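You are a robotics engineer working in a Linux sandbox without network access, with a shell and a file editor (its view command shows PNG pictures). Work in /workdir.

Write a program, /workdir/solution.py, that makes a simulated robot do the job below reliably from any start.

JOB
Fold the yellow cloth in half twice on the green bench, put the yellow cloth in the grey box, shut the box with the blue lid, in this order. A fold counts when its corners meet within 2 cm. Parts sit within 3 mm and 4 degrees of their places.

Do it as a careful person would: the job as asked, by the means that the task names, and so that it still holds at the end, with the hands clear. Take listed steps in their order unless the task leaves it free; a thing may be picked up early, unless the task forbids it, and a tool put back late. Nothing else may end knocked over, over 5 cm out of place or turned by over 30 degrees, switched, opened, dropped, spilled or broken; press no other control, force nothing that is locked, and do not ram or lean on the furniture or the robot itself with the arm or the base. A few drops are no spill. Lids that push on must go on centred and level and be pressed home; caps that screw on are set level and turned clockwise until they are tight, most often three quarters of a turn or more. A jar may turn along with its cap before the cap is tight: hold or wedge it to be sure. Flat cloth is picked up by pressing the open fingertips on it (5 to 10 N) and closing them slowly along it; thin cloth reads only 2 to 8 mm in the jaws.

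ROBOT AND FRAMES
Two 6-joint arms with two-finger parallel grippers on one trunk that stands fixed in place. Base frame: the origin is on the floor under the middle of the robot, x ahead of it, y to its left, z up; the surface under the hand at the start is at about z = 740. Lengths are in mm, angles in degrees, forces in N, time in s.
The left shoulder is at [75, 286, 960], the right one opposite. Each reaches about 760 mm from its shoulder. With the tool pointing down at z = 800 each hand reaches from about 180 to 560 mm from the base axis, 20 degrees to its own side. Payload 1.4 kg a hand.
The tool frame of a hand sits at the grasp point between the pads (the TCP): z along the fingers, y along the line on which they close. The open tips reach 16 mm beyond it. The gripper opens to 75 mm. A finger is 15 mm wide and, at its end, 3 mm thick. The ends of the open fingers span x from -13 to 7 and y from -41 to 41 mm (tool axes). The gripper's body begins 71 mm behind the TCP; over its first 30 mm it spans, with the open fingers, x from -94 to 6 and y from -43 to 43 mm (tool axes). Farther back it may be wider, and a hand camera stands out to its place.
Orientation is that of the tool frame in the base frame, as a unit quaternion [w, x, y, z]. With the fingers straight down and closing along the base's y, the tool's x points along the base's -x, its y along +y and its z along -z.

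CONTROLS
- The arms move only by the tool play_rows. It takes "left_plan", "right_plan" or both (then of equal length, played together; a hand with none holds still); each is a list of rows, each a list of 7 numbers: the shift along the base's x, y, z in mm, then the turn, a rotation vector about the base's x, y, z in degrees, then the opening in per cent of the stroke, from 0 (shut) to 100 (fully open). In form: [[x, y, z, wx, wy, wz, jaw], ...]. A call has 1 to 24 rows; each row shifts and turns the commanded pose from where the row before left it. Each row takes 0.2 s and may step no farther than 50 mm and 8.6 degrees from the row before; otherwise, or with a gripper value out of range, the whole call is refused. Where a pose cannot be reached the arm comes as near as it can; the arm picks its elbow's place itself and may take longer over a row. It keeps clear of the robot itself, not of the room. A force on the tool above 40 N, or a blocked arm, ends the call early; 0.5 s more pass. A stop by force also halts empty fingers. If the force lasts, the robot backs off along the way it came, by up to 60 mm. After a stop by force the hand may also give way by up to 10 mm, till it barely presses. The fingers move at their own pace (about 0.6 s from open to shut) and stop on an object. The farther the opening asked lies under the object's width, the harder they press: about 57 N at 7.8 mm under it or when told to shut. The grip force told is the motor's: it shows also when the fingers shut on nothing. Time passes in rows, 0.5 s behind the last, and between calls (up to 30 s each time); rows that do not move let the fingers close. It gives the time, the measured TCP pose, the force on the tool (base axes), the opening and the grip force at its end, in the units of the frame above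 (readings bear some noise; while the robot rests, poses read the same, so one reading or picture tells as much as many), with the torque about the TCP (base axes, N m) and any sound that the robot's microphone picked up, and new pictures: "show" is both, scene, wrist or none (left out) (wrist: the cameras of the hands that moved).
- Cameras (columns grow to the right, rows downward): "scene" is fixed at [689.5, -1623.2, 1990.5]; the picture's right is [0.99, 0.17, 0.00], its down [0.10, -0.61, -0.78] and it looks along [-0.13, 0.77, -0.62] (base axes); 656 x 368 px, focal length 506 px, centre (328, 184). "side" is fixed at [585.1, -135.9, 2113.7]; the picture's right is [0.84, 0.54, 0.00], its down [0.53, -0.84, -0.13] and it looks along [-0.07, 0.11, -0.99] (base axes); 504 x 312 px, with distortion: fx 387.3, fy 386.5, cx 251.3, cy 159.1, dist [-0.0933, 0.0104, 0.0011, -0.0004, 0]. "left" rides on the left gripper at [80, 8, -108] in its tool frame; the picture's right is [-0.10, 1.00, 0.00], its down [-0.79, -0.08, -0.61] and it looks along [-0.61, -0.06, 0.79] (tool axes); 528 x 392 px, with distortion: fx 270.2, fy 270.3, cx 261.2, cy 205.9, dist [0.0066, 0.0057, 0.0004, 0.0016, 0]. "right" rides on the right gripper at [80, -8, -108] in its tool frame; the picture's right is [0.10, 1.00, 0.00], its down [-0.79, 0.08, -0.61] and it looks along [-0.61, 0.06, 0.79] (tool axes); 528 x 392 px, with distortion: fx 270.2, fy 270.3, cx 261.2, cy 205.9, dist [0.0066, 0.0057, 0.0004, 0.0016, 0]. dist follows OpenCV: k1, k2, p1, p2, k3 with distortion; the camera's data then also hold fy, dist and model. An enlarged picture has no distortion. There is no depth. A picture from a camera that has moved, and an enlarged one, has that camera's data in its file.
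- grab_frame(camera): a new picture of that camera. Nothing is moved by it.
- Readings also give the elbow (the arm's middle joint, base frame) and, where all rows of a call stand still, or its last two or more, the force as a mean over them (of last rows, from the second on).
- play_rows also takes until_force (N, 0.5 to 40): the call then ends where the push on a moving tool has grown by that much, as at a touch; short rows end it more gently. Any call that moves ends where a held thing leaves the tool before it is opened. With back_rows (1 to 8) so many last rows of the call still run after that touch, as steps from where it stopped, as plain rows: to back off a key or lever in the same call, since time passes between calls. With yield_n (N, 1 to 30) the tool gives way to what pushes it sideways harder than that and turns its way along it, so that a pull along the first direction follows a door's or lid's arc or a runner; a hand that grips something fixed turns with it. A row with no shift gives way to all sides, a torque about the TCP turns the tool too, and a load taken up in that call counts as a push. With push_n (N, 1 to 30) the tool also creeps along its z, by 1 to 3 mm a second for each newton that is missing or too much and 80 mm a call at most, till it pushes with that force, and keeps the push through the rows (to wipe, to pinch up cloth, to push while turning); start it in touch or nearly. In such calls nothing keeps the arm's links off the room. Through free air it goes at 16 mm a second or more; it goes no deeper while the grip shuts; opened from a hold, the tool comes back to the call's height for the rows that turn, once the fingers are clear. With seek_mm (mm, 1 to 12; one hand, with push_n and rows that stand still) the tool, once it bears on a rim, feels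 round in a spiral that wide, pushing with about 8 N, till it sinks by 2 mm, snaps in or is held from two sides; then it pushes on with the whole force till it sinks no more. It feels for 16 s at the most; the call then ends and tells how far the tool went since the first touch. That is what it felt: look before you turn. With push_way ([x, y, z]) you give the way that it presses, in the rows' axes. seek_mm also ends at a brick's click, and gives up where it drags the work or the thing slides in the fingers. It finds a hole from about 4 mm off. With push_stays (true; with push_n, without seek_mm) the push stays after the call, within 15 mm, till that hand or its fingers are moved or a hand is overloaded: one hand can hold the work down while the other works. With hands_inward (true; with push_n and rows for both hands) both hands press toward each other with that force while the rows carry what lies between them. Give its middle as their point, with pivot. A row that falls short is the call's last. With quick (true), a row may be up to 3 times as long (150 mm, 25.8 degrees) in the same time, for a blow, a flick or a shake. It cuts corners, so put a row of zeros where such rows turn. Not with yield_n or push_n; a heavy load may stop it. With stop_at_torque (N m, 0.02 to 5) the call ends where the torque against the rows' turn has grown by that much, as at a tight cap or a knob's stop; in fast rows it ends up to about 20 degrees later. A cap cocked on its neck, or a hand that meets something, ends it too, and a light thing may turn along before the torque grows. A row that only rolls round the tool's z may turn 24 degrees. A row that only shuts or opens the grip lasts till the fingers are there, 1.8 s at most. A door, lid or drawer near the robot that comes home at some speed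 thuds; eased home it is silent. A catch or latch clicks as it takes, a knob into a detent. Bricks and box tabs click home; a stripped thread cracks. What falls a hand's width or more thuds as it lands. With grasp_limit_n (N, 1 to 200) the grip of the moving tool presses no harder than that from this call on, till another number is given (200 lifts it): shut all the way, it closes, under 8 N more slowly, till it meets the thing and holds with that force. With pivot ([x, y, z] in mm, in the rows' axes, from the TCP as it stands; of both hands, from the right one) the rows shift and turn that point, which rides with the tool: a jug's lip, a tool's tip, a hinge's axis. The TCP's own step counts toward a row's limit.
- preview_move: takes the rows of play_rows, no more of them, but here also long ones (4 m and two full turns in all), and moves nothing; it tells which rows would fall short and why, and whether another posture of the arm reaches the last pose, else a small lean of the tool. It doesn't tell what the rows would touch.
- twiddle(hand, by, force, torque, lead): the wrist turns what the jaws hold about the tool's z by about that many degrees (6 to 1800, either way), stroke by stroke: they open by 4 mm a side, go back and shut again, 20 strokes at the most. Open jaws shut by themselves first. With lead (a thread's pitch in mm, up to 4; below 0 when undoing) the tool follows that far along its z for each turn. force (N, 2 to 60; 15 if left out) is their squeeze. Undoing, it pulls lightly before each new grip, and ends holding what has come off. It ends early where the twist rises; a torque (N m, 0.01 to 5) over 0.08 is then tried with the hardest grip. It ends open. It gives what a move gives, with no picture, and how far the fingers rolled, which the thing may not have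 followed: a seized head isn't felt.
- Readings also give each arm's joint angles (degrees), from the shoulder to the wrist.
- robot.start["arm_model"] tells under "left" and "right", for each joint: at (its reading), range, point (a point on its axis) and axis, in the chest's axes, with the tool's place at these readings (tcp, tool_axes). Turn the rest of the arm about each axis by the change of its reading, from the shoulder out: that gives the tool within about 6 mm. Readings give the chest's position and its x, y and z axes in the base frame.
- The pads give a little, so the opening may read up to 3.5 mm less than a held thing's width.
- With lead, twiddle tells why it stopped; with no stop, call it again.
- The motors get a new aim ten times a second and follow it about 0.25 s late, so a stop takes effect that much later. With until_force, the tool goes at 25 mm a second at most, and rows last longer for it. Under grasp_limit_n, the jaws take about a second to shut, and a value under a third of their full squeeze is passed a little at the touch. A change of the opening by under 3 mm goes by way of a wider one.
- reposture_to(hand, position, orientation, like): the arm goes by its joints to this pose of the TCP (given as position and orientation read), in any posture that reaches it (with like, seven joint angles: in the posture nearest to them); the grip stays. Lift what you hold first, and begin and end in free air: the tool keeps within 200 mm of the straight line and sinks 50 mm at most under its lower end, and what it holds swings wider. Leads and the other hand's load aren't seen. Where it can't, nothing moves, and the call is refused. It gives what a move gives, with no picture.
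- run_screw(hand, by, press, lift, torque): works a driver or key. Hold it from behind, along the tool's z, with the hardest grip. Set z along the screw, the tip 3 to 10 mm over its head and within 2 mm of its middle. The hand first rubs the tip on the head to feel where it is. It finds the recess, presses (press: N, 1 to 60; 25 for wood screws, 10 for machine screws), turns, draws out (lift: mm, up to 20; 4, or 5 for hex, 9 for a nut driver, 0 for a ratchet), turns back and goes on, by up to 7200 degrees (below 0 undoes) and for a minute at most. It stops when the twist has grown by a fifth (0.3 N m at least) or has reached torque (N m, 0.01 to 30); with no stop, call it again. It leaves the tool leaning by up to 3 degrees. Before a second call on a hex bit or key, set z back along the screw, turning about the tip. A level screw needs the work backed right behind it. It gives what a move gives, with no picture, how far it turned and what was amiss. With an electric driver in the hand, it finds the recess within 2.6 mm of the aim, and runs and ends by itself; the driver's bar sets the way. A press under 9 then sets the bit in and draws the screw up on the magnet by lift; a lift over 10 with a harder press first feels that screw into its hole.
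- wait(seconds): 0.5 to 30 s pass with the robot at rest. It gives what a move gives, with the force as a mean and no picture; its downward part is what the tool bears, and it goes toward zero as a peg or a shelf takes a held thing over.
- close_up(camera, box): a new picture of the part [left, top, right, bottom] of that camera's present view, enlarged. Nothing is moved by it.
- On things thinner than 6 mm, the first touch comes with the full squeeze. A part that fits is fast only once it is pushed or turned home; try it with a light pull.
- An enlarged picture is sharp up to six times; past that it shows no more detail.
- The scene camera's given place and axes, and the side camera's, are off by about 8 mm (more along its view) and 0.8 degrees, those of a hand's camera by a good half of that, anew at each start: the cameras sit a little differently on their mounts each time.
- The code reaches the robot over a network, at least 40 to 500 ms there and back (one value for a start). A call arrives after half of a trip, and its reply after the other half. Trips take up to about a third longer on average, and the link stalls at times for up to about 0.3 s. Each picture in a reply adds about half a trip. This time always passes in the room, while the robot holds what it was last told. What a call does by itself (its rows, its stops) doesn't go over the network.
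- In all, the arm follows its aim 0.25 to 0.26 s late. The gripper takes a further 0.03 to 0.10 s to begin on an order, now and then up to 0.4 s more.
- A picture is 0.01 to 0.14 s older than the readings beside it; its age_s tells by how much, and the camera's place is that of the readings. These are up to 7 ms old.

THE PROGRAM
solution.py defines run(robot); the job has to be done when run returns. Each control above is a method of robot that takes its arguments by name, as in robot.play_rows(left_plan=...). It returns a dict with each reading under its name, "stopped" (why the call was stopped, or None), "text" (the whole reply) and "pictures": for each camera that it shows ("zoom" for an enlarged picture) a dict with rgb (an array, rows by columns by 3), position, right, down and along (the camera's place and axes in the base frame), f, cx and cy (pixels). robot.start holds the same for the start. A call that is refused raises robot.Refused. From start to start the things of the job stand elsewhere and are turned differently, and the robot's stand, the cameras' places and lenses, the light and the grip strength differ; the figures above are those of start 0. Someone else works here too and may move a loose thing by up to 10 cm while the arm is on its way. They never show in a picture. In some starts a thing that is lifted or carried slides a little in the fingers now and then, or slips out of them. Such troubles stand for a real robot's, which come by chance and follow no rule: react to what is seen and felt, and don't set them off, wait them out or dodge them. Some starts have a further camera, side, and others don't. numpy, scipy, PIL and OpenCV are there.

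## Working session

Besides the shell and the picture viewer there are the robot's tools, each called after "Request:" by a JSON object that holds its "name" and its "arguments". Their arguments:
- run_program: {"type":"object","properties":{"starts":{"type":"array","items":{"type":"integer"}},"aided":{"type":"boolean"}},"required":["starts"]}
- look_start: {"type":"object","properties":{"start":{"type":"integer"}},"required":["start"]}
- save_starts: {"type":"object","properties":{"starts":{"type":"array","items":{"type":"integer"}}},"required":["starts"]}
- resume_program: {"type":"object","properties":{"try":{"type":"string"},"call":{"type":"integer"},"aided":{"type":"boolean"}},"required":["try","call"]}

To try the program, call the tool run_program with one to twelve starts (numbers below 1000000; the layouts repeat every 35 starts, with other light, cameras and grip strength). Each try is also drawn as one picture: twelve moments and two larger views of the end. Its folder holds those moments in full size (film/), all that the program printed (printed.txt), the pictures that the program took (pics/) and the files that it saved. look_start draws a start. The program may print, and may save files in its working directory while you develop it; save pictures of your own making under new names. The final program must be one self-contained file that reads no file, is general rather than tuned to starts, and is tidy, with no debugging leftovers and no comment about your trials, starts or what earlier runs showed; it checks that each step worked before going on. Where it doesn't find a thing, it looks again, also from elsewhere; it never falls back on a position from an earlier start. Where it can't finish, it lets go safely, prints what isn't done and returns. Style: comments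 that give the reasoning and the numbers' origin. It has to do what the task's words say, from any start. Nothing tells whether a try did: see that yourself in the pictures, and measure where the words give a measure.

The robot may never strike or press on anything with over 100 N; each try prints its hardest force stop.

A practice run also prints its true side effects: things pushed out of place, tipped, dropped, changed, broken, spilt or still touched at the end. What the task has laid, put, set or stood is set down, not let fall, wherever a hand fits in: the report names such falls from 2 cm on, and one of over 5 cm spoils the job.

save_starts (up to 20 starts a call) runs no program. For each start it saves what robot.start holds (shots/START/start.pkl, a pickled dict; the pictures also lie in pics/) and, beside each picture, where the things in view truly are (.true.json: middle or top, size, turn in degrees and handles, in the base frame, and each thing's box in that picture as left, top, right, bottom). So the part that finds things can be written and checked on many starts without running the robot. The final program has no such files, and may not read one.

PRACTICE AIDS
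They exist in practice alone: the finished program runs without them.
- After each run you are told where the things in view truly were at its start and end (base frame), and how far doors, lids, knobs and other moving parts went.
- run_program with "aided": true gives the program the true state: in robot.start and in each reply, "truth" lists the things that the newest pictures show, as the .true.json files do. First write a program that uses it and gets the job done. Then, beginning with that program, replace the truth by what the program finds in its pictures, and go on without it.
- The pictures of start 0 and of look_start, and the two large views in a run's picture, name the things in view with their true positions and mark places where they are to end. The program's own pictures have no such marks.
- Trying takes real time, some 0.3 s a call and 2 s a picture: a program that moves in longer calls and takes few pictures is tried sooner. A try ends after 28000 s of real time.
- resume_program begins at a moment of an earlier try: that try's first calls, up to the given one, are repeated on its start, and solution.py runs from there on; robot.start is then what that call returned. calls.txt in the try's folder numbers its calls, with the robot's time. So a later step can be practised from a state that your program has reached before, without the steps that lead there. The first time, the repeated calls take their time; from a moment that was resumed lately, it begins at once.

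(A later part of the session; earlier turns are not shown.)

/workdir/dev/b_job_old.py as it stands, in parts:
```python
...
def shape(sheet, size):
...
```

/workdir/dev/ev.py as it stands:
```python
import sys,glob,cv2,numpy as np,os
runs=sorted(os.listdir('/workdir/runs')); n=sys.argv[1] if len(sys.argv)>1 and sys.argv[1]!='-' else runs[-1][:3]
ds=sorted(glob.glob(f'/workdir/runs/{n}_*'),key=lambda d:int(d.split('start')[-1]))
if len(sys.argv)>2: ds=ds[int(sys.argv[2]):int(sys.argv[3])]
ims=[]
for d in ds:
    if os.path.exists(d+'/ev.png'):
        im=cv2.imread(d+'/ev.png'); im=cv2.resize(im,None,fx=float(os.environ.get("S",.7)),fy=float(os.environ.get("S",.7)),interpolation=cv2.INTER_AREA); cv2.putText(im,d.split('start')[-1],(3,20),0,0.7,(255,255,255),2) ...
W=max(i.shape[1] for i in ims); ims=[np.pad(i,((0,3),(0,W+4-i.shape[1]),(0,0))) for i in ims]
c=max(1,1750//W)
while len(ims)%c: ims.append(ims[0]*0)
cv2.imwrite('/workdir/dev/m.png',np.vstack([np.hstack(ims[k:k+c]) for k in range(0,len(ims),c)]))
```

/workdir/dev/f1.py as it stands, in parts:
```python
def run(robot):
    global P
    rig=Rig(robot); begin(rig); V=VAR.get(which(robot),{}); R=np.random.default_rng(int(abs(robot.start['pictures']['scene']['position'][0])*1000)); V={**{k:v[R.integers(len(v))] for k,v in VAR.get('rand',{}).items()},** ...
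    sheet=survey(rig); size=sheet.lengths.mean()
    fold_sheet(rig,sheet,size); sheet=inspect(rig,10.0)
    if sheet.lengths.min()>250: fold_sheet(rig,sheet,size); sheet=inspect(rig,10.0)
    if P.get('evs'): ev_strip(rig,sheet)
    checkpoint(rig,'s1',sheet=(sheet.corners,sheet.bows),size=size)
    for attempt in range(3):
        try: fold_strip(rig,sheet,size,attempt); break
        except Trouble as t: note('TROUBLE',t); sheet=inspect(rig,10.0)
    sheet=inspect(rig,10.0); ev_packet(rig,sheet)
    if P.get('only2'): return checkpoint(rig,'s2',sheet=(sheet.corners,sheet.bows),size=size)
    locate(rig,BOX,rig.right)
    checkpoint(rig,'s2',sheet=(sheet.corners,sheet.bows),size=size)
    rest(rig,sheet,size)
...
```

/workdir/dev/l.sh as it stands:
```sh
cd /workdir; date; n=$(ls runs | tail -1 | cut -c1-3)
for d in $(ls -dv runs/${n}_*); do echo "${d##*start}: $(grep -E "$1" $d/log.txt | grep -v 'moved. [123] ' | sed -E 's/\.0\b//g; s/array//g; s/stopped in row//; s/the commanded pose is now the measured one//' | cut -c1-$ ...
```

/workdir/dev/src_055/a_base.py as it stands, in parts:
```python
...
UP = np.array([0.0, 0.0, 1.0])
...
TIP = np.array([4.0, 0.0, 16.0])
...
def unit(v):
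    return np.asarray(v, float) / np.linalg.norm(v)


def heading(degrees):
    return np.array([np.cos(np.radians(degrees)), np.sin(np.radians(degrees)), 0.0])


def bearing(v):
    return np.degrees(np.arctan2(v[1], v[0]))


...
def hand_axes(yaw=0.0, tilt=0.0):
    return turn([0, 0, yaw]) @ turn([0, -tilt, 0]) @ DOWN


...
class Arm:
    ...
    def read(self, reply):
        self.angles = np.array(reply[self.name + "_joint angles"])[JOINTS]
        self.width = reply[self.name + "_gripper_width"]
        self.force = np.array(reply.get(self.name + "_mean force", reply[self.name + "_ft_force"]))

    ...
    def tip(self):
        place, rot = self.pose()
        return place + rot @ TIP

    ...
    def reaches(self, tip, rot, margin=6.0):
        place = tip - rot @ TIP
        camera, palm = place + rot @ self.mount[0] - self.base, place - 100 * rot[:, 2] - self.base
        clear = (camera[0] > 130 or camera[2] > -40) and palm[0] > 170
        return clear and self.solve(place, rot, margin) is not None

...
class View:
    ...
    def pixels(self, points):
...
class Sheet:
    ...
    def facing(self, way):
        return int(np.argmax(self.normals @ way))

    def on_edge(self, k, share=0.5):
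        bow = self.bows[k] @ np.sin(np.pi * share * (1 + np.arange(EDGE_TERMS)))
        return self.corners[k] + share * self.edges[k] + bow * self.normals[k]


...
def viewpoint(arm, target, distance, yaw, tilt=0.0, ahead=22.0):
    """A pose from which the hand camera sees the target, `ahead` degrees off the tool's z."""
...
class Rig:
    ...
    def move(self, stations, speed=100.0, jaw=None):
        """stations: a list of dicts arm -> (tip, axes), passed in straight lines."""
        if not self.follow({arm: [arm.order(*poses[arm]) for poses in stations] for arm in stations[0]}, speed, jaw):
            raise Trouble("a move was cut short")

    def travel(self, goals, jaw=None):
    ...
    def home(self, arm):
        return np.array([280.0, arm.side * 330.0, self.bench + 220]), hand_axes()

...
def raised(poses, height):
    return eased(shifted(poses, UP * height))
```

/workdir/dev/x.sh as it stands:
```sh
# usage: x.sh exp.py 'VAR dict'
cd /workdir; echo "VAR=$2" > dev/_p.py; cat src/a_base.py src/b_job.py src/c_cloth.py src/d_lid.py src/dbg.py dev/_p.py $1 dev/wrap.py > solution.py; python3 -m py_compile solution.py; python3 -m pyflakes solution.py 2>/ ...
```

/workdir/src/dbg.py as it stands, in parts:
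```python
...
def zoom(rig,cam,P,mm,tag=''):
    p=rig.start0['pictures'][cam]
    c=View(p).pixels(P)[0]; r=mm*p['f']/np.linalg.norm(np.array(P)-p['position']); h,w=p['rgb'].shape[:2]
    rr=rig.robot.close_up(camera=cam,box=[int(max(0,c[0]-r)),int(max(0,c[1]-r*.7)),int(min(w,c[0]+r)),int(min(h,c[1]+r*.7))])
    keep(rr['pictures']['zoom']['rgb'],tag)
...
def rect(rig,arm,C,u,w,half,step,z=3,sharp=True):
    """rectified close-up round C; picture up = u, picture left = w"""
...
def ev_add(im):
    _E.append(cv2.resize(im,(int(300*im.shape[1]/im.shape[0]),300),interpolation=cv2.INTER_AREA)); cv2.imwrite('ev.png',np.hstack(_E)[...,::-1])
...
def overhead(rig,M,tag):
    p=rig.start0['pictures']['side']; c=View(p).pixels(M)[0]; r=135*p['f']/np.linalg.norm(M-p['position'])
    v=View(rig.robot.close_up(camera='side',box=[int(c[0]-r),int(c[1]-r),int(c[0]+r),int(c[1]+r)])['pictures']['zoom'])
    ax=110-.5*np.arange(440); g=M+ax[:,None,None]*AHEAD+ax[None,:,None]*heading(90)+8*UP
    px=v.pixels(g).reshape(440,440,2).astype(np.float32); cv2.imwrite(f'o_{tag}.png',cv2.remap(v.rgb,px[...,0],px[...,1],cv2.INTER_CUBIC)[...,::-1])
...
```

View /workdir/dev/m.png

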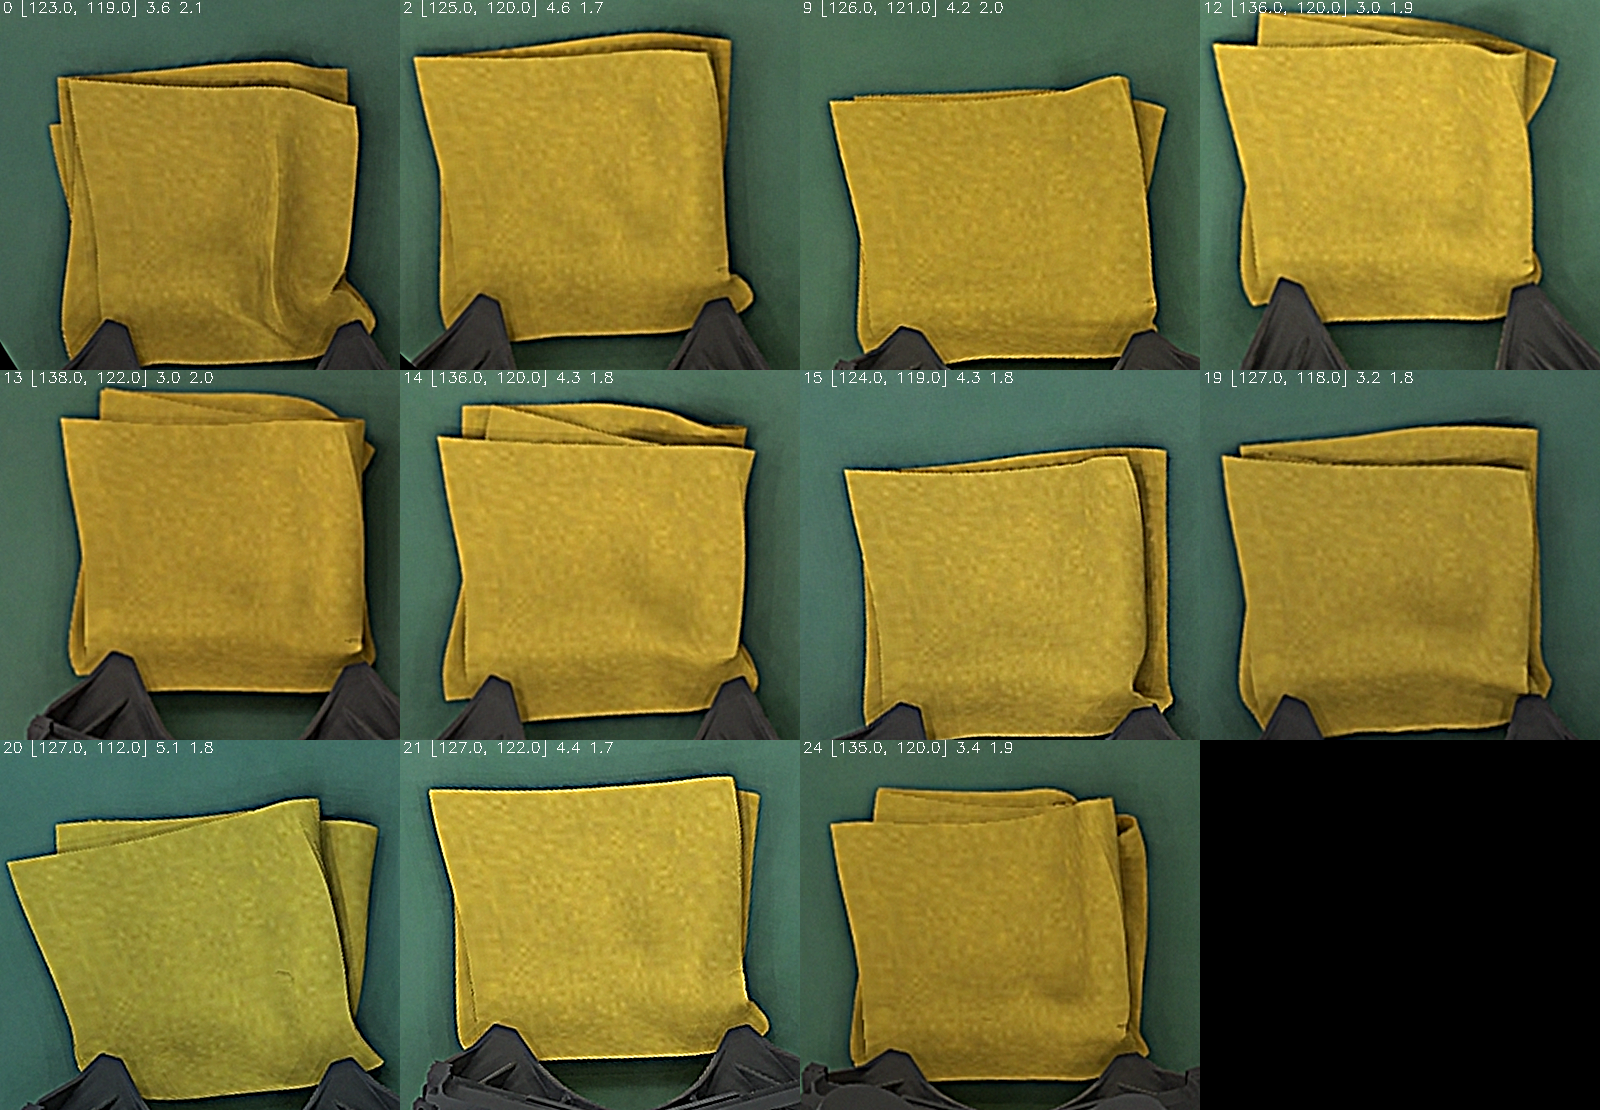

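```bash
cd /workdir && cat >> src/dbg.py <<'E'
def low_view(rig,a,C,direction,dist=170,high=85,mm=42):
    best=None
    for dd in (0,8,16,24,32):
      d=direction+dd*(1 if direction<-90 else 0)*a.side
      for yaw in d+np.array([0,15,-15,25,-25,32,-32]):
        for tilt in (30,20,38,10,0):
            rot=hand_axes(yaw,tilt); cam=C*[1,1,0]+UP*(rig.bench+high)-dist*heading(d); tip=cam+rot@(TIP-a.mount[0])
            if tip[2]<rig.bench+32: cam=cam+UP*(rig.bench+32-tip[2]); tip=cam+rot@(TIP-a.mount[0])
            l=(C-cam)@(rot@a.mount[1]); u,v=l[:2]/l[2]
            if l[2]>0 and abs(u)<.72 and -.55<v<.1 and a.reaches(tip,rot,4):
                c=dd*2+cam[2]-rig.bench-high
                if best is None or c<best[0]: best=c,tip,rot
    if best is None: return ev_add(np.zeros((300,450,3),np.uint8))
    g={a:best[1:]}; rig.travel(raised(g,50),75); rig.move([g],90)
    v=View(rig.start0['pictures'][a.name],a); c=v.pixels(C+10*UP)[0]; r=mm*v.focal/((C-v.place)@v.axes[:,2])*1.2
    box=[int(max(0,c[0]-r)),int(max(0,c[1]-r)),int(min(528,c[0]+r)),int(min(392,c[1]+r))]
    w=View(rig.robot.close_up(camera=a.name,box=box)['pictures']['zoom'],a)
    s=unit(C+10*UP-w.place); R=unit(np.cross(s,UP)); U=np.cross(R,s); st=.18
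    g_=C+10*UP+(mm-st*np.arange(int(2*mm/st)))[None,:,None]*-R+(27-st*np.arange(300))[:,None,None]*U
    px=w.pixels(g_).reshape(*g_.shape[:2],2).astype(np.float32); im=cv2.remap(w.rgb,px[...,0],px[...,1],cv2.INTER_CUBIC)
    im=np.clip(im.astype(np.float32)*2.6-1.6*cv2.GaussianBlur(im,(0,0),6),0,255).astype(np.uint8)
    for k in range(0,im.shape[1]-2,1):
        if int(k*st/10)!=int((k+1)*st/10): im[-12:,k:k+2]=(255,0,0); im[:6,k:k+2]=(255,0,0)
    cv2.putText(im,f'{bearing(s):.0f} {np.degrees(np.arcsin(-s[2])):.0f}',(im.shape[1]-90,24),0,.6,(255,255,255),1)
    ev_add(im); rig.move([raised(g,60)],90)
def ev_corner(rig,s):
    a=rig.left; X=heading(P['final']); Y=heading(P['final']+90); C=max(s.corners,key=lambda p:p@(X+Y))-10*(X+Y)
    rig.travel({rig.right:rig.home(rig.right),a:rig.home(a)})
    overhead(rig,s.middle,'e'); im=cv2.imread('o_e.png')[...,::-1]; ev_add(np.clip(im*3.-2.*cv2.GaussianBlur(im,(0,0),3),0,255).astype(np.uint8))
    low_view(rig,a,C,-90+P['final']); low_view(rig,a,C,-180+P['final']); rig.travel({a:rig.home(a)})
E
sed -i 's/sheet=inspect(rig,10.0); ev_packet(rig,sheet)/sheet=inspect(rig,10.0); ev_corner(rig,sheet)/' dev/f1.py
bash dev/x.sh dev/f1.py "{'all':dict(only2=1,evs=1,reshift=0),2:dict(reopen=40),9:dict(reopen=40),12:dict(reopen=40),13:dict(reopen=40),14:dict(reshift=-8),15:dict(reshift=-8)}"
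```

```text
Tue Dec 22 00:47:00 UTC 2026
```

Request:
{"name": "run_program", "arguments": {"starts": [0,2,3,9,12,13,14,15,19,21], "aided": true}}

```text
start 0: the program ran to its end; ended at 174 s after 87 calls; force stops 0; side effects: none; picture: runs/066_start0/film.png
truly, at the start (base frame, mm): yellow cloth middle [379.0, -26.0, 741.0]; green bench top [549.0, 0.0, 740.0], turned -90.0 degrees; box top [400.0, -320.0, 744.0], turned -90.0 degrees; blue lid middle [392.0, 344.0, 758.0], turned -119.0 degrees; grey box middle [400.0, -320.0, 762.0], turned -90.0 degrees
truly, at the end (base frame, mm): yellow cloth middle [448.0, 1.0, 746.0]; green bench top [549.0, 0.0, 740.0], turned -90.0 degrees; box top [400.0, -320.0, 744.0], turned -90.0 degrees; blue lid middle [392.0, 344.0, 758.0], turned -119.0 degrees; grey box middle [400.0, -320.0, 762.0], turned -90.0 degrees

start 2: the program ran to its end; ended at 124 s after 83 calls; force stops 0; side effects: none; picture: runs/066_start2/film.png
truly, at the start (base frame, mm): yellow cloth middle [447.0, -26.0, 741.0]; green bench top [549.0, -50.0, 740.0], turned -90.0 degrees; box top [400.0, -370.0, 744.0], turned -90.0 degrees; blue lid middle [412.0, 326.0, 758.0], turned -103.0 degrees; grey box middle [400.0, -370.0, 762.0], turned -90.0 degrees
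truly, at the end (base frame, mm): yellow cloth middle [431.0, -23.0, 750.0]; green bench top [549.0, -50.0, 740.0], turned -90.0 degrees; box top [400.0, -370.0, 744.0], turned -90.0 degrees; blue lid middle [412.0, 326.0, 758.0], turned -103.0 degrees; grey box middle [400.0, -370.0, 762.0], turned -90.0 degrees

start 3: the program ran to its end; ended at 150 s after 81 calls; force stops 0; side effects: none; picture: runs/066_start3/film.png
truly, at the start (base frame, mm): yellow cloth middle [392.0, 21.0, 741.0]; green bench top [549.0, 0.0, 740.0], turned -90.0 degrees; box top [400.0, -320.0, 744.0], turned -90.0 degrees; blue lid middle [432.0, 356.0, 758.0], turned 54.0 degrees; grey box middle [400.0, -320.0, 762.0], turned -90.0 degrees
truly, at the end (base frame, mm): yellow cloth middle [440.0, 27.0, 744.0]; green bench top [549.0, 0.0, 740.0], turned -90.0 degrees; box top [400.0, -320.0, 744.0], turned -90.0 degrees; blue lid middle [432.0, 356.0, 758.0], turned 54.0 degrees; grey box middle [400.0, -320.0, 762.0], turned -90.0 degrees

start 9: the program ran to its end; ended at 142 s after 80 calls; force stops 0; side effects: none; picture: runs/066_start9/film.png
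truly, at the start (base frame, mm): yellow cloth middle [396.0, -46.0, 741.0]; green bench top [549.0, 0.0, 740.0], turned -90.0 degrees; box top [400.0, -320.0, 744.0], turned -90.0 degrees; blue lid middle [459.0, 301.0, 758.0], turned -161.0 degrees; grey box middle [400.0, -320.0, 762.0], turned -90.0 degrees
truly, at the end (base frame, mm): yellow cloth middle [439.0, 12.0, 745.0]; green bench top [549.0, 0.0, 740.0], turned -90.0 degrees; box top [400.0, -320.0, 744.0], turned -90.0 degrees; blue lid middle [459.0, 301.0, 758.0], turned -161.0 degrees; grey box middle [400.0, -320.0, 762.0], turned -90.0 degrees

start 12: the program ran to its end; ended at 142 s after 83 calls; force stops 0; side effects: none; picture: runs/066_start12/film.png
truly, at the start (base frame, mm): yellow cloth middle [458.0, -19.0, 741.0]; green bench top [599.0, 0.0, 740.0], turned -90.0 degrees; box top [450.0, -320.0, 744.0], turned -90.0 degrees; blue lid middle [472.0, 371.0, 758.0], turned 111.0 degrees; grey box middle [450.0, -320.0, 762.0], turned -90.0 degrees
truly, at the end (base frame, mm): yellow cloth middle [447.0, 13.0, 746.0]; green bench top [599.0, 0.0, 740.0], turned -90.0 degrees; box top [450.0, -320.0, 744.0], turned -90.0 degrees; blue lid middle [472.0, 371.0, 758.0], turned 111.0 degrees; grey box middle [450.0, -320.0, 762.0], turned -90.0 degrees

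start 13: the program ran to its end; ended at 142 s after 84 calls; force stops 0; side effects: none; picture: runs/066_start13/film.png
truly, at the start (base frame, mm): yellow cloth middle [426.0, -17.0, 741.0]; green bench top [599.0, 0.0, 740.0], turned -90.0 degrees; box top [450.0, -320.0, 744.0], turned -90.0 degrees; blue lid middle [504.0, 355.0, 758.0], turned 124.0 degrees; grey box middle [450.0, -320.0, 762.0], turned -90.0 degrees
truly, at the end (base frame, mm): yellow cloth middle [431.0, -6.0, 746.0]; green bench top [599.0, 0.0, 740.0], turned -90.0 degrees; box top [450.0, -320.0, 744.0], turned -90.0 degrees; blue lid middle [504.0, 355.0, 758.0], turned 124.0 degrees; grey box middle [450.0, -320.0, 762.0], turned -90.0 degrees

start 14: the program ran to its end; ended at 133 s after 82 calls; force stops 0; side effects: none; picture: runs/066_start14/film.png
truly, at the start (base frame, mm): yellow cloth middle [416.0, -40.0, 741.0]; green bench top [549.0, -50.0, 740.0], turned -90.0 degrees; box top [400.0, -370.0, 744.0], turned -90.0 degrees; blue lid middle [440.0, 389.0, 758.0], turned -97.0 degrees; grey box middle [400.0, -370.0, 762.0], turned -90.0 degrees
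truly, at the end (base frame, mm): yellow cloth middle [440.0, -8.0, 745.0]; green bench top [549.0, -50.0, 740.0], turned -90.0 degrees; box top [400.0, -370.0, 744.0], turned -90.0 degrees; blue lid middle [440.0, 389.0, 758.0], turned -97.0 degrees; grey box middle [400.0, -370.0, 762.0], turned -90.0 degrees

start 15: the program ran to its end; ended at 158 s after 82 calls; force stops 0; side effects: none; picture: runs/066_start15/film.png
truly, at the start (base frame, mm): yellow cloth middle [434.0, -15.0, 741.0]; green bench top [599.0, 0.0, 740.0], turned -90.0 degrees; box top [450.0, -320.0, 744.0], turned -90.0 degrees; blue lid middle [448.0, 346.0, 758.0], turned -45.0 degrees; grey box middle [450.0, -320.0, 762.0], turned -90.0 degrees
truly, at the end (base frame, mm): yellow cloth middle [427.0, 4.0, 746.0]; green bench top [599.0, 0.0, 740.0], turned -90.0 degrees; box top [450.0, -320.0, 744.0], turned -90.0 degrees; blue lid middle [448.0, 346.0, 758.0], turned -45.0 degrees; grey box middle [450.0, -320.0, 762.0], turned -90.0 degrees

start 19: the program ran to its end; ended at 137 s after 84 calls; force stops 0; side effects: none; picture: runs/066_start19/film.png
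truly, at the start (base frame, mm): yellow cloth middle [464.0, -10.0, 741.0]; green bench top [649.0, -50.0, 740.0], turned -90.0 degrees; box top [500.0, -370.0, 744.0], turned -90.0 degrees; blue lid middle [498.0, 382.0, 758.0], turned -126.0 degrees; grey box middle [500.0, -370.0, 762.0], turned -90.0 degrees
truly, at the end (base frame, mm): yellow cloth middle [458.0, -18.0, 748.0]; green bench top [649.0, -50.0, 740.0], turned -90.0 degrees; box top [500.0, -370.0, 744.0], turned -90.0 degrees; blue lid middle [498.0, 382.0, 758.0], turned -126.0 degrees; grey box middle [500.0, -370.0, 762.0], turned -90.0 degrees

start 21: the program ran to its end; ended at 156 s after 84 calls; force stops 0; side effects: none; picture: runs/066_start21/film.png
truly, at the start (base frame, mm): yellow cloth middle [493.0, -42.0, 741.0]; green bench top [599.0, 0.0, 740.0], turned -90.0 degrees; box top [450.0, -320.0, 744.0], turned -90.0 degrees; blue lid middle [443.0, 329.0, 758.0], turned 66.0 degrees; grey box middle [450.0, -320.0, 762.0], turned -90.0 degrees
truly, at the end (base frame, mm): yellow cloth middle [488.0, 62.0, 745.0]; green bench top [599.0, 0.0, 740.0], turned -90.0 degrees; box top [450.0, -320.0, 744.0], turned -90.0 degrees; blue lid middle [443.0, 329.0, 758.0], turned 66.0 degrees; grey box middle [450.0, -320.0, 762.0], turned -90.0 degrees
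```

```bash
cd /workdir && W=70 bash dev/l.sh 'VAR|TROUBLE|extents|regrip '; S=.85 python3 dev/ev.py - 0 5
```

```text
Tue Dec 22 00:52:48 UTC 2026
0: VAR {}|extents [[135, 133], [135, 145]] 2.1 1.9|regrip [123, 122] 5.4 2|
2: VAR {'reopen': 40}|extents [[133, 131], [133, None]] 2.1 2.6|regrip [125, 121] 3.4 1.8|
3: VAR {}|extents [[138, 133], [132, 133]] 5.8 6|regrip [126, 124] 5.8 2|
9: VAR {'reopen': 40}|extents [[135, 134], [132, None]] 2.5 5.8|regrip [135, 123] 3.4 1.9|
12: VAR {'reopen': 40}|extents [[134, 130], [128, 138]] 2.7 2.7|regrip [122, 120] 4.6 3|
13: VAR {'reopen': 40}|extents [[137, 133], [133, 147]] 4.8 7.2|regrip [137, 126] 3 2.2|
14: VAR {'reshift': -8}|extents [[137, 134], [135, 140]] 2.1 5.3|regrip [132, 130] 3.6 2.1|
15: VAR {'reshift': -8}|extents [[135, 131], [131, 132]] 2.6 2|regrip [120, 125] 4.1 1.5|
19: VAR {}|extents [[129, None], [131, None]] 2 7.1|regrip [132, 124] 2.9 1.8|
21: VAR {}|extents [[136, 132], [132, 136]] 3.6 1.6|regrip [123, 122] 4.4 1.6|
```

View /workdir/dev/m.png

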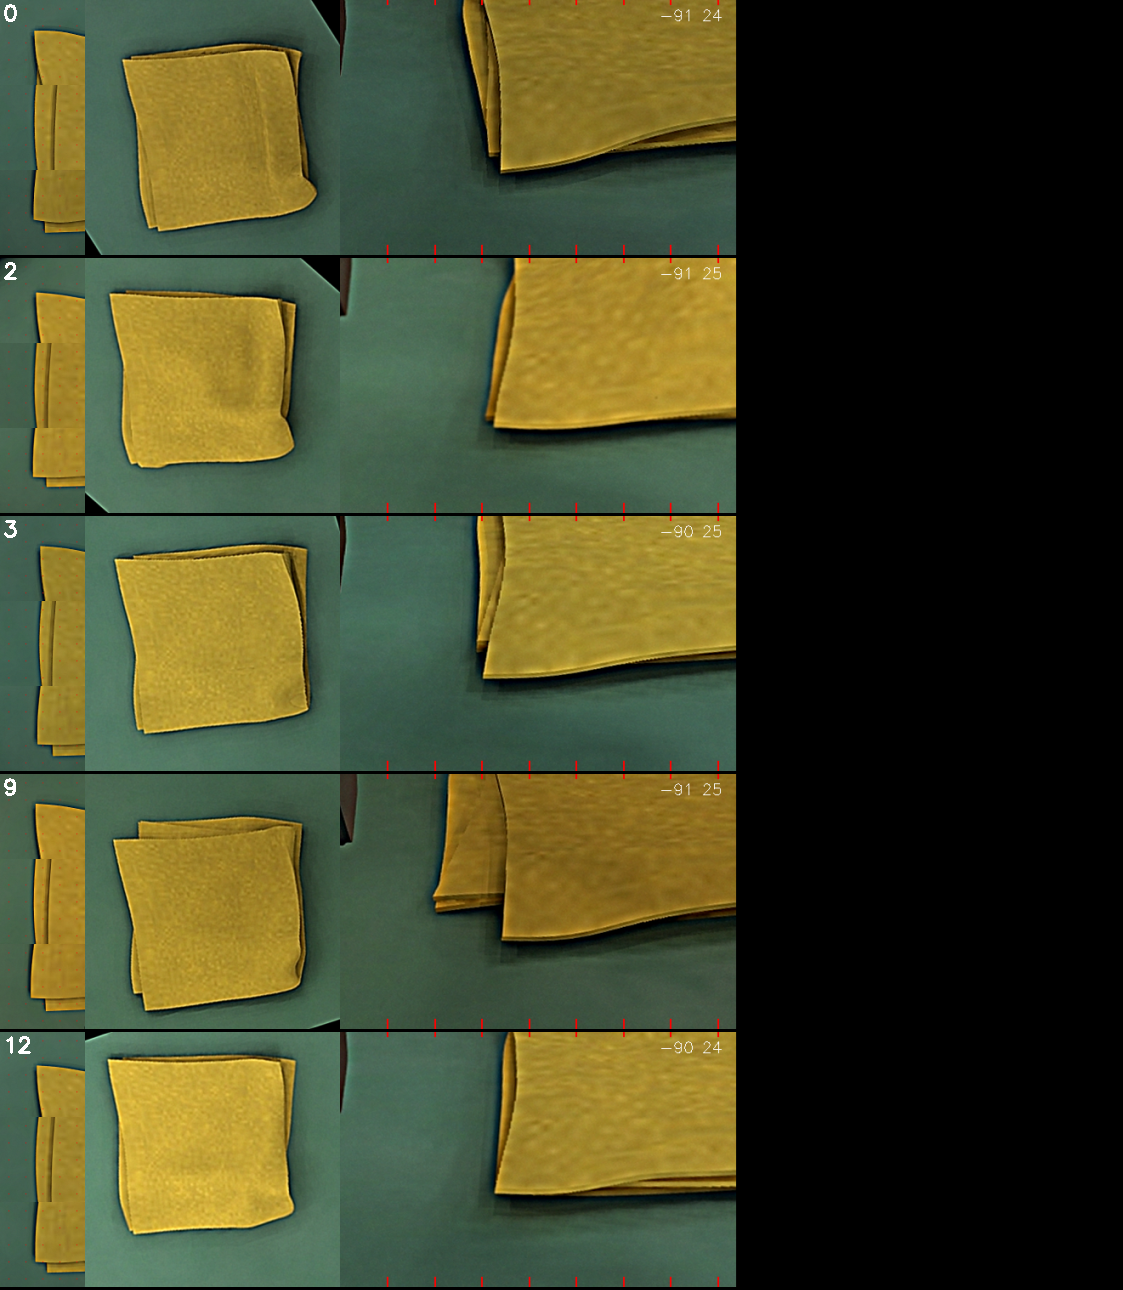

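```bash
cd /workdir && S=.85 python3 dev/ev.py - 5 10; python3 -c "
import cv2; im=cv2.imread('/workdir/dev/m.png'); cv2.imwrite('/workdir/dev/m.png',im[:,:740])"
```

```text
(no output)
```

View /workdir/dev/m.png

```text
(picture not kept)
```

```bash
cd /workdir && sed -i 's/; low_view(rig,a,C,-180+P\[.final.\]); rig.travel/; rig.travel/' src/dbg.py && python3 - <<'E'
import re
s=open('/workdir/src/dbg.py').read()
s+='''
def ev_strip(rig,s):
    a=rig.left; k=s.facing(heading(135)); n=s.normals[k]; al=np.cross(n,UP); ims=[]
    rig.travel({rig.right:rig.home(rig.right),a:viewpoint(a,s.on_edge(k)+10*n,250,bearing(-n),0,14)},75)
    for C in (s.corners[k]-8*al,s.on_edge(k),s.corners[(k+1)%4]+8*al): ims.append(rect(rig,a,C-5*n,al,n,25,.25,2))
    ev_add(np.hstack([np.vstack([i,i*0])[:300] for i in ims]))
'''
open('/workdir/src/dbg.py','w').write(s)
E
grep -n "low_view(rig,a,C" src/dbg.py; grep -E "^extent |strip site" runs/066_start19/log.txt runs/066_start13/log.txt
bash dev/x.sh dev/f1.py "{'all':dict(only2=1,evs=1,reshift=0,reopen=44),0:dict(push=0),2:dict(push=0),3:dict(push=0,down=0),9:dict(push=6),12:dict(push=6),13:dict(push=9),14:dict(push=9),15:dict(push=0,lean1=-15),21:dict(push=6,lean1=-15),24:dict(push=6,lean1=0)}"
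```

```text
209:def low_view(rig,a,C,direction,dist=170,high=85,mm=42):
238:    low_view(rig,a,C,-90+P['final']); rig.travel({a:rig.home(a)})
runs/066_start19/log.txt:strip site 17.89 [460.  -10.  739.7] -45
runs/066_start19/log.txt:extent [[106.0, 129.0], [130.0, 129.0]] [2.1, 1.9]
runs/066_start13/log.txt:strip site 7.5 [410.   10.  740.3] -45
runs/066_start13/log.txt:extent [[126.0, 128.0], [130.0, 131.0]] [2.1, 1.9]
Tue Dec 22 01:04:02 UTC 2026
```

Request:
{"name": "run_program", "arguments": {"starts": [0,2,3,9,12,13,14,15,21,24], "aided": true}}

```text
start 0: the program ran to its end; ended at 185 s after 102 calls; force stops 0; side effects: none; picture: runs/067_start0/film.png
truly, at the start (base frame, mm): yellow cloth middle [379.0, -26.0, 741.0]; green bench top [549.0, 0.0, 740.0], turned -90.0 degrees; box top [400.0, -320.0, 744.0], turned -90.0 degrees; blue lid middle [392.0, 344.0, 758.0], turned -119.0 degrees; grey box middle [400.0, -320.0, 762.0], turned -90.0 degrees
truly, at the end (base frame, mm): yellow cloth middle [446.0, 23.0, 745.0]; green bench top [549.0, 0.0, 740.0], turned -90.0 degrees; box top [400.0, -320.0, 744.0], turned -90.0 degrees; blue lid middle [392.0, 344.0, 758.0], turned -119.0 degrees; grey box middle [400.0, -320.0, 762.0], turned -90.0 degrees

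start 2: the program ran to its end; ended at 132 s after 82 calls; force stops 0; side effects: none; picture: runs/067_start2/film.png
truly, at the start (base frame, mm): yellow cloth middle [447.0, -26.0, 741.0]; green bench top [549.0, -50.0, 740.0], turned -90.0 degrees; box top [400.0, -370.0, 744.0], turned -90.0 degrees; blue lid middle [412.0, 326.0, 758.0], turned -103.0 degrees; grey box middle [400.0, -370.0, 762.0], turned -90.0 degrees
truly, at the end (base frame, mm): yellow cloth middle [441.0, -16.0, 746.0]; green bench top [549.0, -50.0, 740.0], turned -90.0 degrees; box top [400.0, -370.0, 744.0], turned -90.0 degrees; blue lid middle [412.0, 326.0, 758.0], turned -103.0 degrees; grey box middle [400.0, -370.0, 762.0], turned -90.0 degrees

start 3: the program ran to its end; ended at 141 s after 82 calls; force stops 0; side effects: none; picture: runs/067_start3/film.png
truly, at the start (base frame, mm): yellow cloth middle [392.0, 21.0, 741.0]; green bench top [549.0, 0.0, 740.0], turned -90.0 degrees; box top [400.0, -320.0, 744.0], turned -90.0 degrees; blue lid middle [432.0, 356.0, 758.0], turned 54.0 degrees; grey box middle [400.0, -320.0, 762.0], turned -90.0 degrees
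truly, at the end (base frame, mm): yellow cloth middle [445.0, 14.0, 745.0]; green bench top [549.0, 0.0, 740.0], turned -90.0 degrees; box top [400.0, -320.0, 744.0], turned -90.0 degrees; blue lid middle [432.0, 356.0, 758.0], turned 54.0 degrees; grey box middle [400.0, -320.0, 762.0], turned -90.0 degrees

start 9: the program ran to its end; ended at 132 s after 79 calls; force stops 0; side effects: none; picture: runs/067_start9/film.png
truly, at the start (base frame, mm): yellow cloth middle [396.0, -46.0, 741.0]; green bench top [549.0, 0.0, 740.0], turned -90.0 degrees; box top [400.0, -320.0, 744.0], turned -90.0 degrees; blue lid middle [459.0, 301.0, 758.0], turned -161.0 degrees; grey box middle [400.0, -320.0, 762.0], turned -90.0 degrees
truly, at the end (base frame, mm): yellow cloth middle [434.0, 17.0, 750.0]; green bench top [549.0, 0.0, 740.0], turned -90.0 degrees; box top [400.0, -320.0, 744.0], turned -90.0 degrees; blue lid middle [459.0, 301.0, 758.0], turned -161.0 degrees; grey box middle [400.0, -320.0, 762.0], turned -90.0 degrees

start 12: the program ran to its end; ended at 142 s after 83 calls; force stops 0; side effects: none; picture: runs/067_start12/film.png
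truly, at the start (base frame, mm): yellow cloth middle [458.0, -19.0, 741.0]; green bench top [599.0, 0.0, 740.0], turned -90.0 degrees; box top [450.0, -320.0, 744.0], turned -90.0 degrees; blue lid middle [472.0, 371.0, 758.0], turned 111.0 degrees; grey box middle [450.0, -320.0, 762.0], turned -90.0 degrees
truly, at the end (base frame, mm): yellow cloth middle [447.0, 7.0, 748.0]; green bench top [599.0, 0.0, 740.0], turned -90.0 degrees; box top [450.0, -320.0, 744.0], turned -90.0 degrees; blue lid middle [472.0, 371.0, 758.0], turned 111.0 degrees; grey box middle [450.0, -320.0, 762.0], turned -90.0 degrees

start 13: the program ran to its end; ended at 151 s after 83 calls; force stops 0; side effects: none; picture: runs/067_start13/film.png
truly, at the start (base frame, mm): yellow cloth middle [426.0, -17.0, 741.0]; green bench top [599.0, 0.0, 740.0], turned -90.0 degrees; box top [450.0, -320.0, 744.0], turned -90.0 degrees; blue lid middle [504.0, 355.0, 758.0], turned 124.0 degrees; grey box middle [450.0, -320.0, 762.0], turned -90.0 degrees
truly, at the end (base frame, mm): yellow cloth middle [419.0, -2.0, 745.0]; green bench top [599.0, 0.0, 740.0], turned -90.0 degrees; box top [450.0, -320.0, 744.0], turned -90.0 degrees; blue lid middle [504.0, 355.0, 758.0], turned 124.0 degrees; grey box middle [450.0, -320.0, 762.0], turned -90.0 degrees

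start 14: the program ran to its end; ended at 130 s after 80 calls; force stops 0; side effects: none; picture: runs/067_start14/film.png
truly, at the start (base frame, mm): yellow cloth middle [416.0, -40.0, 741.0]; green bench top [549.0, -50.0, 740.0], turned -90.0 degrees; box top [400.0, -370.0, 744.0], turned -90.0 degrees; blue lid middle [440.0, 389.0, 758.0], turned -97.0 degrees; grey box middle [400.0, -370.0, 762.0], turned -90.0 degrees
truly, at the end (base frame, mm): yellow cloth middle [445.0, -3.0, 746.0]; green bench top [549.0, -50.0, 740.0], turned -90.0 degrees; box top [400.0, -370.0, 744.0], turned -90.0 degrees; blue lid middle [440.0, 389.0, 758.0], turned -97.0 degrees; grey box middle [400.0, -370.0, 762.0], turned -90.0 degrees

start 15: the program ran to its end; ended at 160 s after 81 calls; force stops 0; side effects: none; picture: runs/067_start15/film.png
truly, at the start (base frame, mm): yellow cloth middle [434.0, -15.0, 741.0]; green bench top [599.0, 0.0, 740.0], turned -90.0 degrees; box top [450.0, -320.0, 744.0], turned -90.0 degrees; blue lid middle [448.0, 346.0, 758.0], turned -45.0 degrees; grey box middle [450.0, -320.0, 762.0], turned -90.0 degrees
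truly, at the end (base frame, mm): yellow cloth middle [424.0, 2.0, 745.0]; green bench top [599.0, 0.0, 740.0], turned -90.0 degrees; box top [450.0, -320.0, 744.0], turned -90.0 degrees; blue lid middle [448.0, 346.0, 758.0], turned -45.0 degrees; grey box middle [450.0, -320.0, 762.0], turned -90.0 degrees

start 21: the program ran to its end; ended at 157 s after 84 calls; force stops 0; side effects: none; picture: runs/067_start21/film.png
truly, at the start (base frame, mm): yellow cloth middle [493.0, -42.0, 741.0]; green bench top [599.0, 0.0, 740.0], turned -90.0 degrees; box top [450.0, -320.0, 744.0], turned -90.0 degrees; blue lid middle [443.0, 329.0, 758.0], turned 66.0 degrees; grey box middle [450.0, -320.0, 762.0], turned -90.0 degrees
truly, at the end (base frame, mm): yellow cloth middle [488.0, 59.0, 746.0]; green bench top [599.0, 0.0, 740.0], turned -90.0 degrees; box top [450.0, -320.0, 744.0], turned -90.0 degrees; blue lid middle [443.0, 329.0, 758.0], turned 66.0 degrees; grey box middle [450.0, -320.0, 762.0], turned -90.0 degrees

start 24: the program ran to its end; ended at 166 s after 85 calls; force stops 0; side effects: none; picture: runs/067_start24/film.png
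truly, at the start (base frame, mm): yellow cloth middle [454.0, -19.0, 741.0]; green bench top [599.0, 0.0, 740.0], turned -90.0 degrees; box top [450.0, -320.0, 744.0], turned -90.0 degrees; blue lid middle [629.0, 313.0, 758.0], turned -155.0 degrees; grey box middle [450.0, -320.0, 762.0], turned -90.0 degrees
truly, at the end (base frame, mm): yellow cloth middle [449.0, 10.0, 745.0]; green bench top [599.0, 0.0, 740.0], turned -90.0 degrees; box top [450.0, -320.0, 744.0], turned -90.0 degrees; blue lid middle [629.0, 313.0, 758.0], turned -155.0 degrees; grey box middle [450.0, -320.0, 762.0], turned -90.0 degrees
```

```bash
cd /workdir && W=70 bash dev/l.sh 'VAR|TROUBLE|extents|regrip '; S=.62 python3 dev/ev.py -
```

```text
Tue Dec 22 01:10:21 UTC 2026
0: VAR {'push': 0}|extents [[137, 139], [136, None]] 1.6 7|TROUBLE the fingers did not get both layers|extents [[132, 134], [135, 135]] 2.8 1.8|regrip [124, 120] 5.5 1.8|
2: VAR {'push': 0}|extents [[135, 133], [137, None]] 2.4 5.3|regrip [136, 128] 4.4 2|
3: VAR {'push': 0, 'down': 0}|extents [[134, 140], [129, 133]] 2 1.6|regrip [129, 123] 3 1.6|
9: VAR {'push': 6}|extents [[134, 133], [132, None]] 3.1 2|regrip [125, 124] 4.5 2|
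12: VAR {'push': 6}|extents [[136, 130], [130, 155]] 2.4 2|regrip [127, 121] 4.2 2|
13: VAR {'push': 9}|extents [[136, 132], [132, 136]] 5.4 2|regrip [127, 124] 4.2 2|
14: VAR {'push': 9}|extents [[136, 132], [133, None]] 4.2 6.7|regrip [136, 124] 3.1 1.9|
15: VAR {'push': 0, 'lean1': -15}|extents [[133, 130], [132, None]] 2.6 2.5|regrip [123, 122] 4.3 1.8|
21: VAR {'push': 6, 'lean1': -15}|extents [[136, 134], [131, None]] 2.5 2.4|regrip [124, 124] 4.6 1.8|
24: VAR {'push': 6, 'lean1': 0}|extents [[137, 131], [132, None]] 4.8 3.4|regrip [136, 125] 3 2|
```

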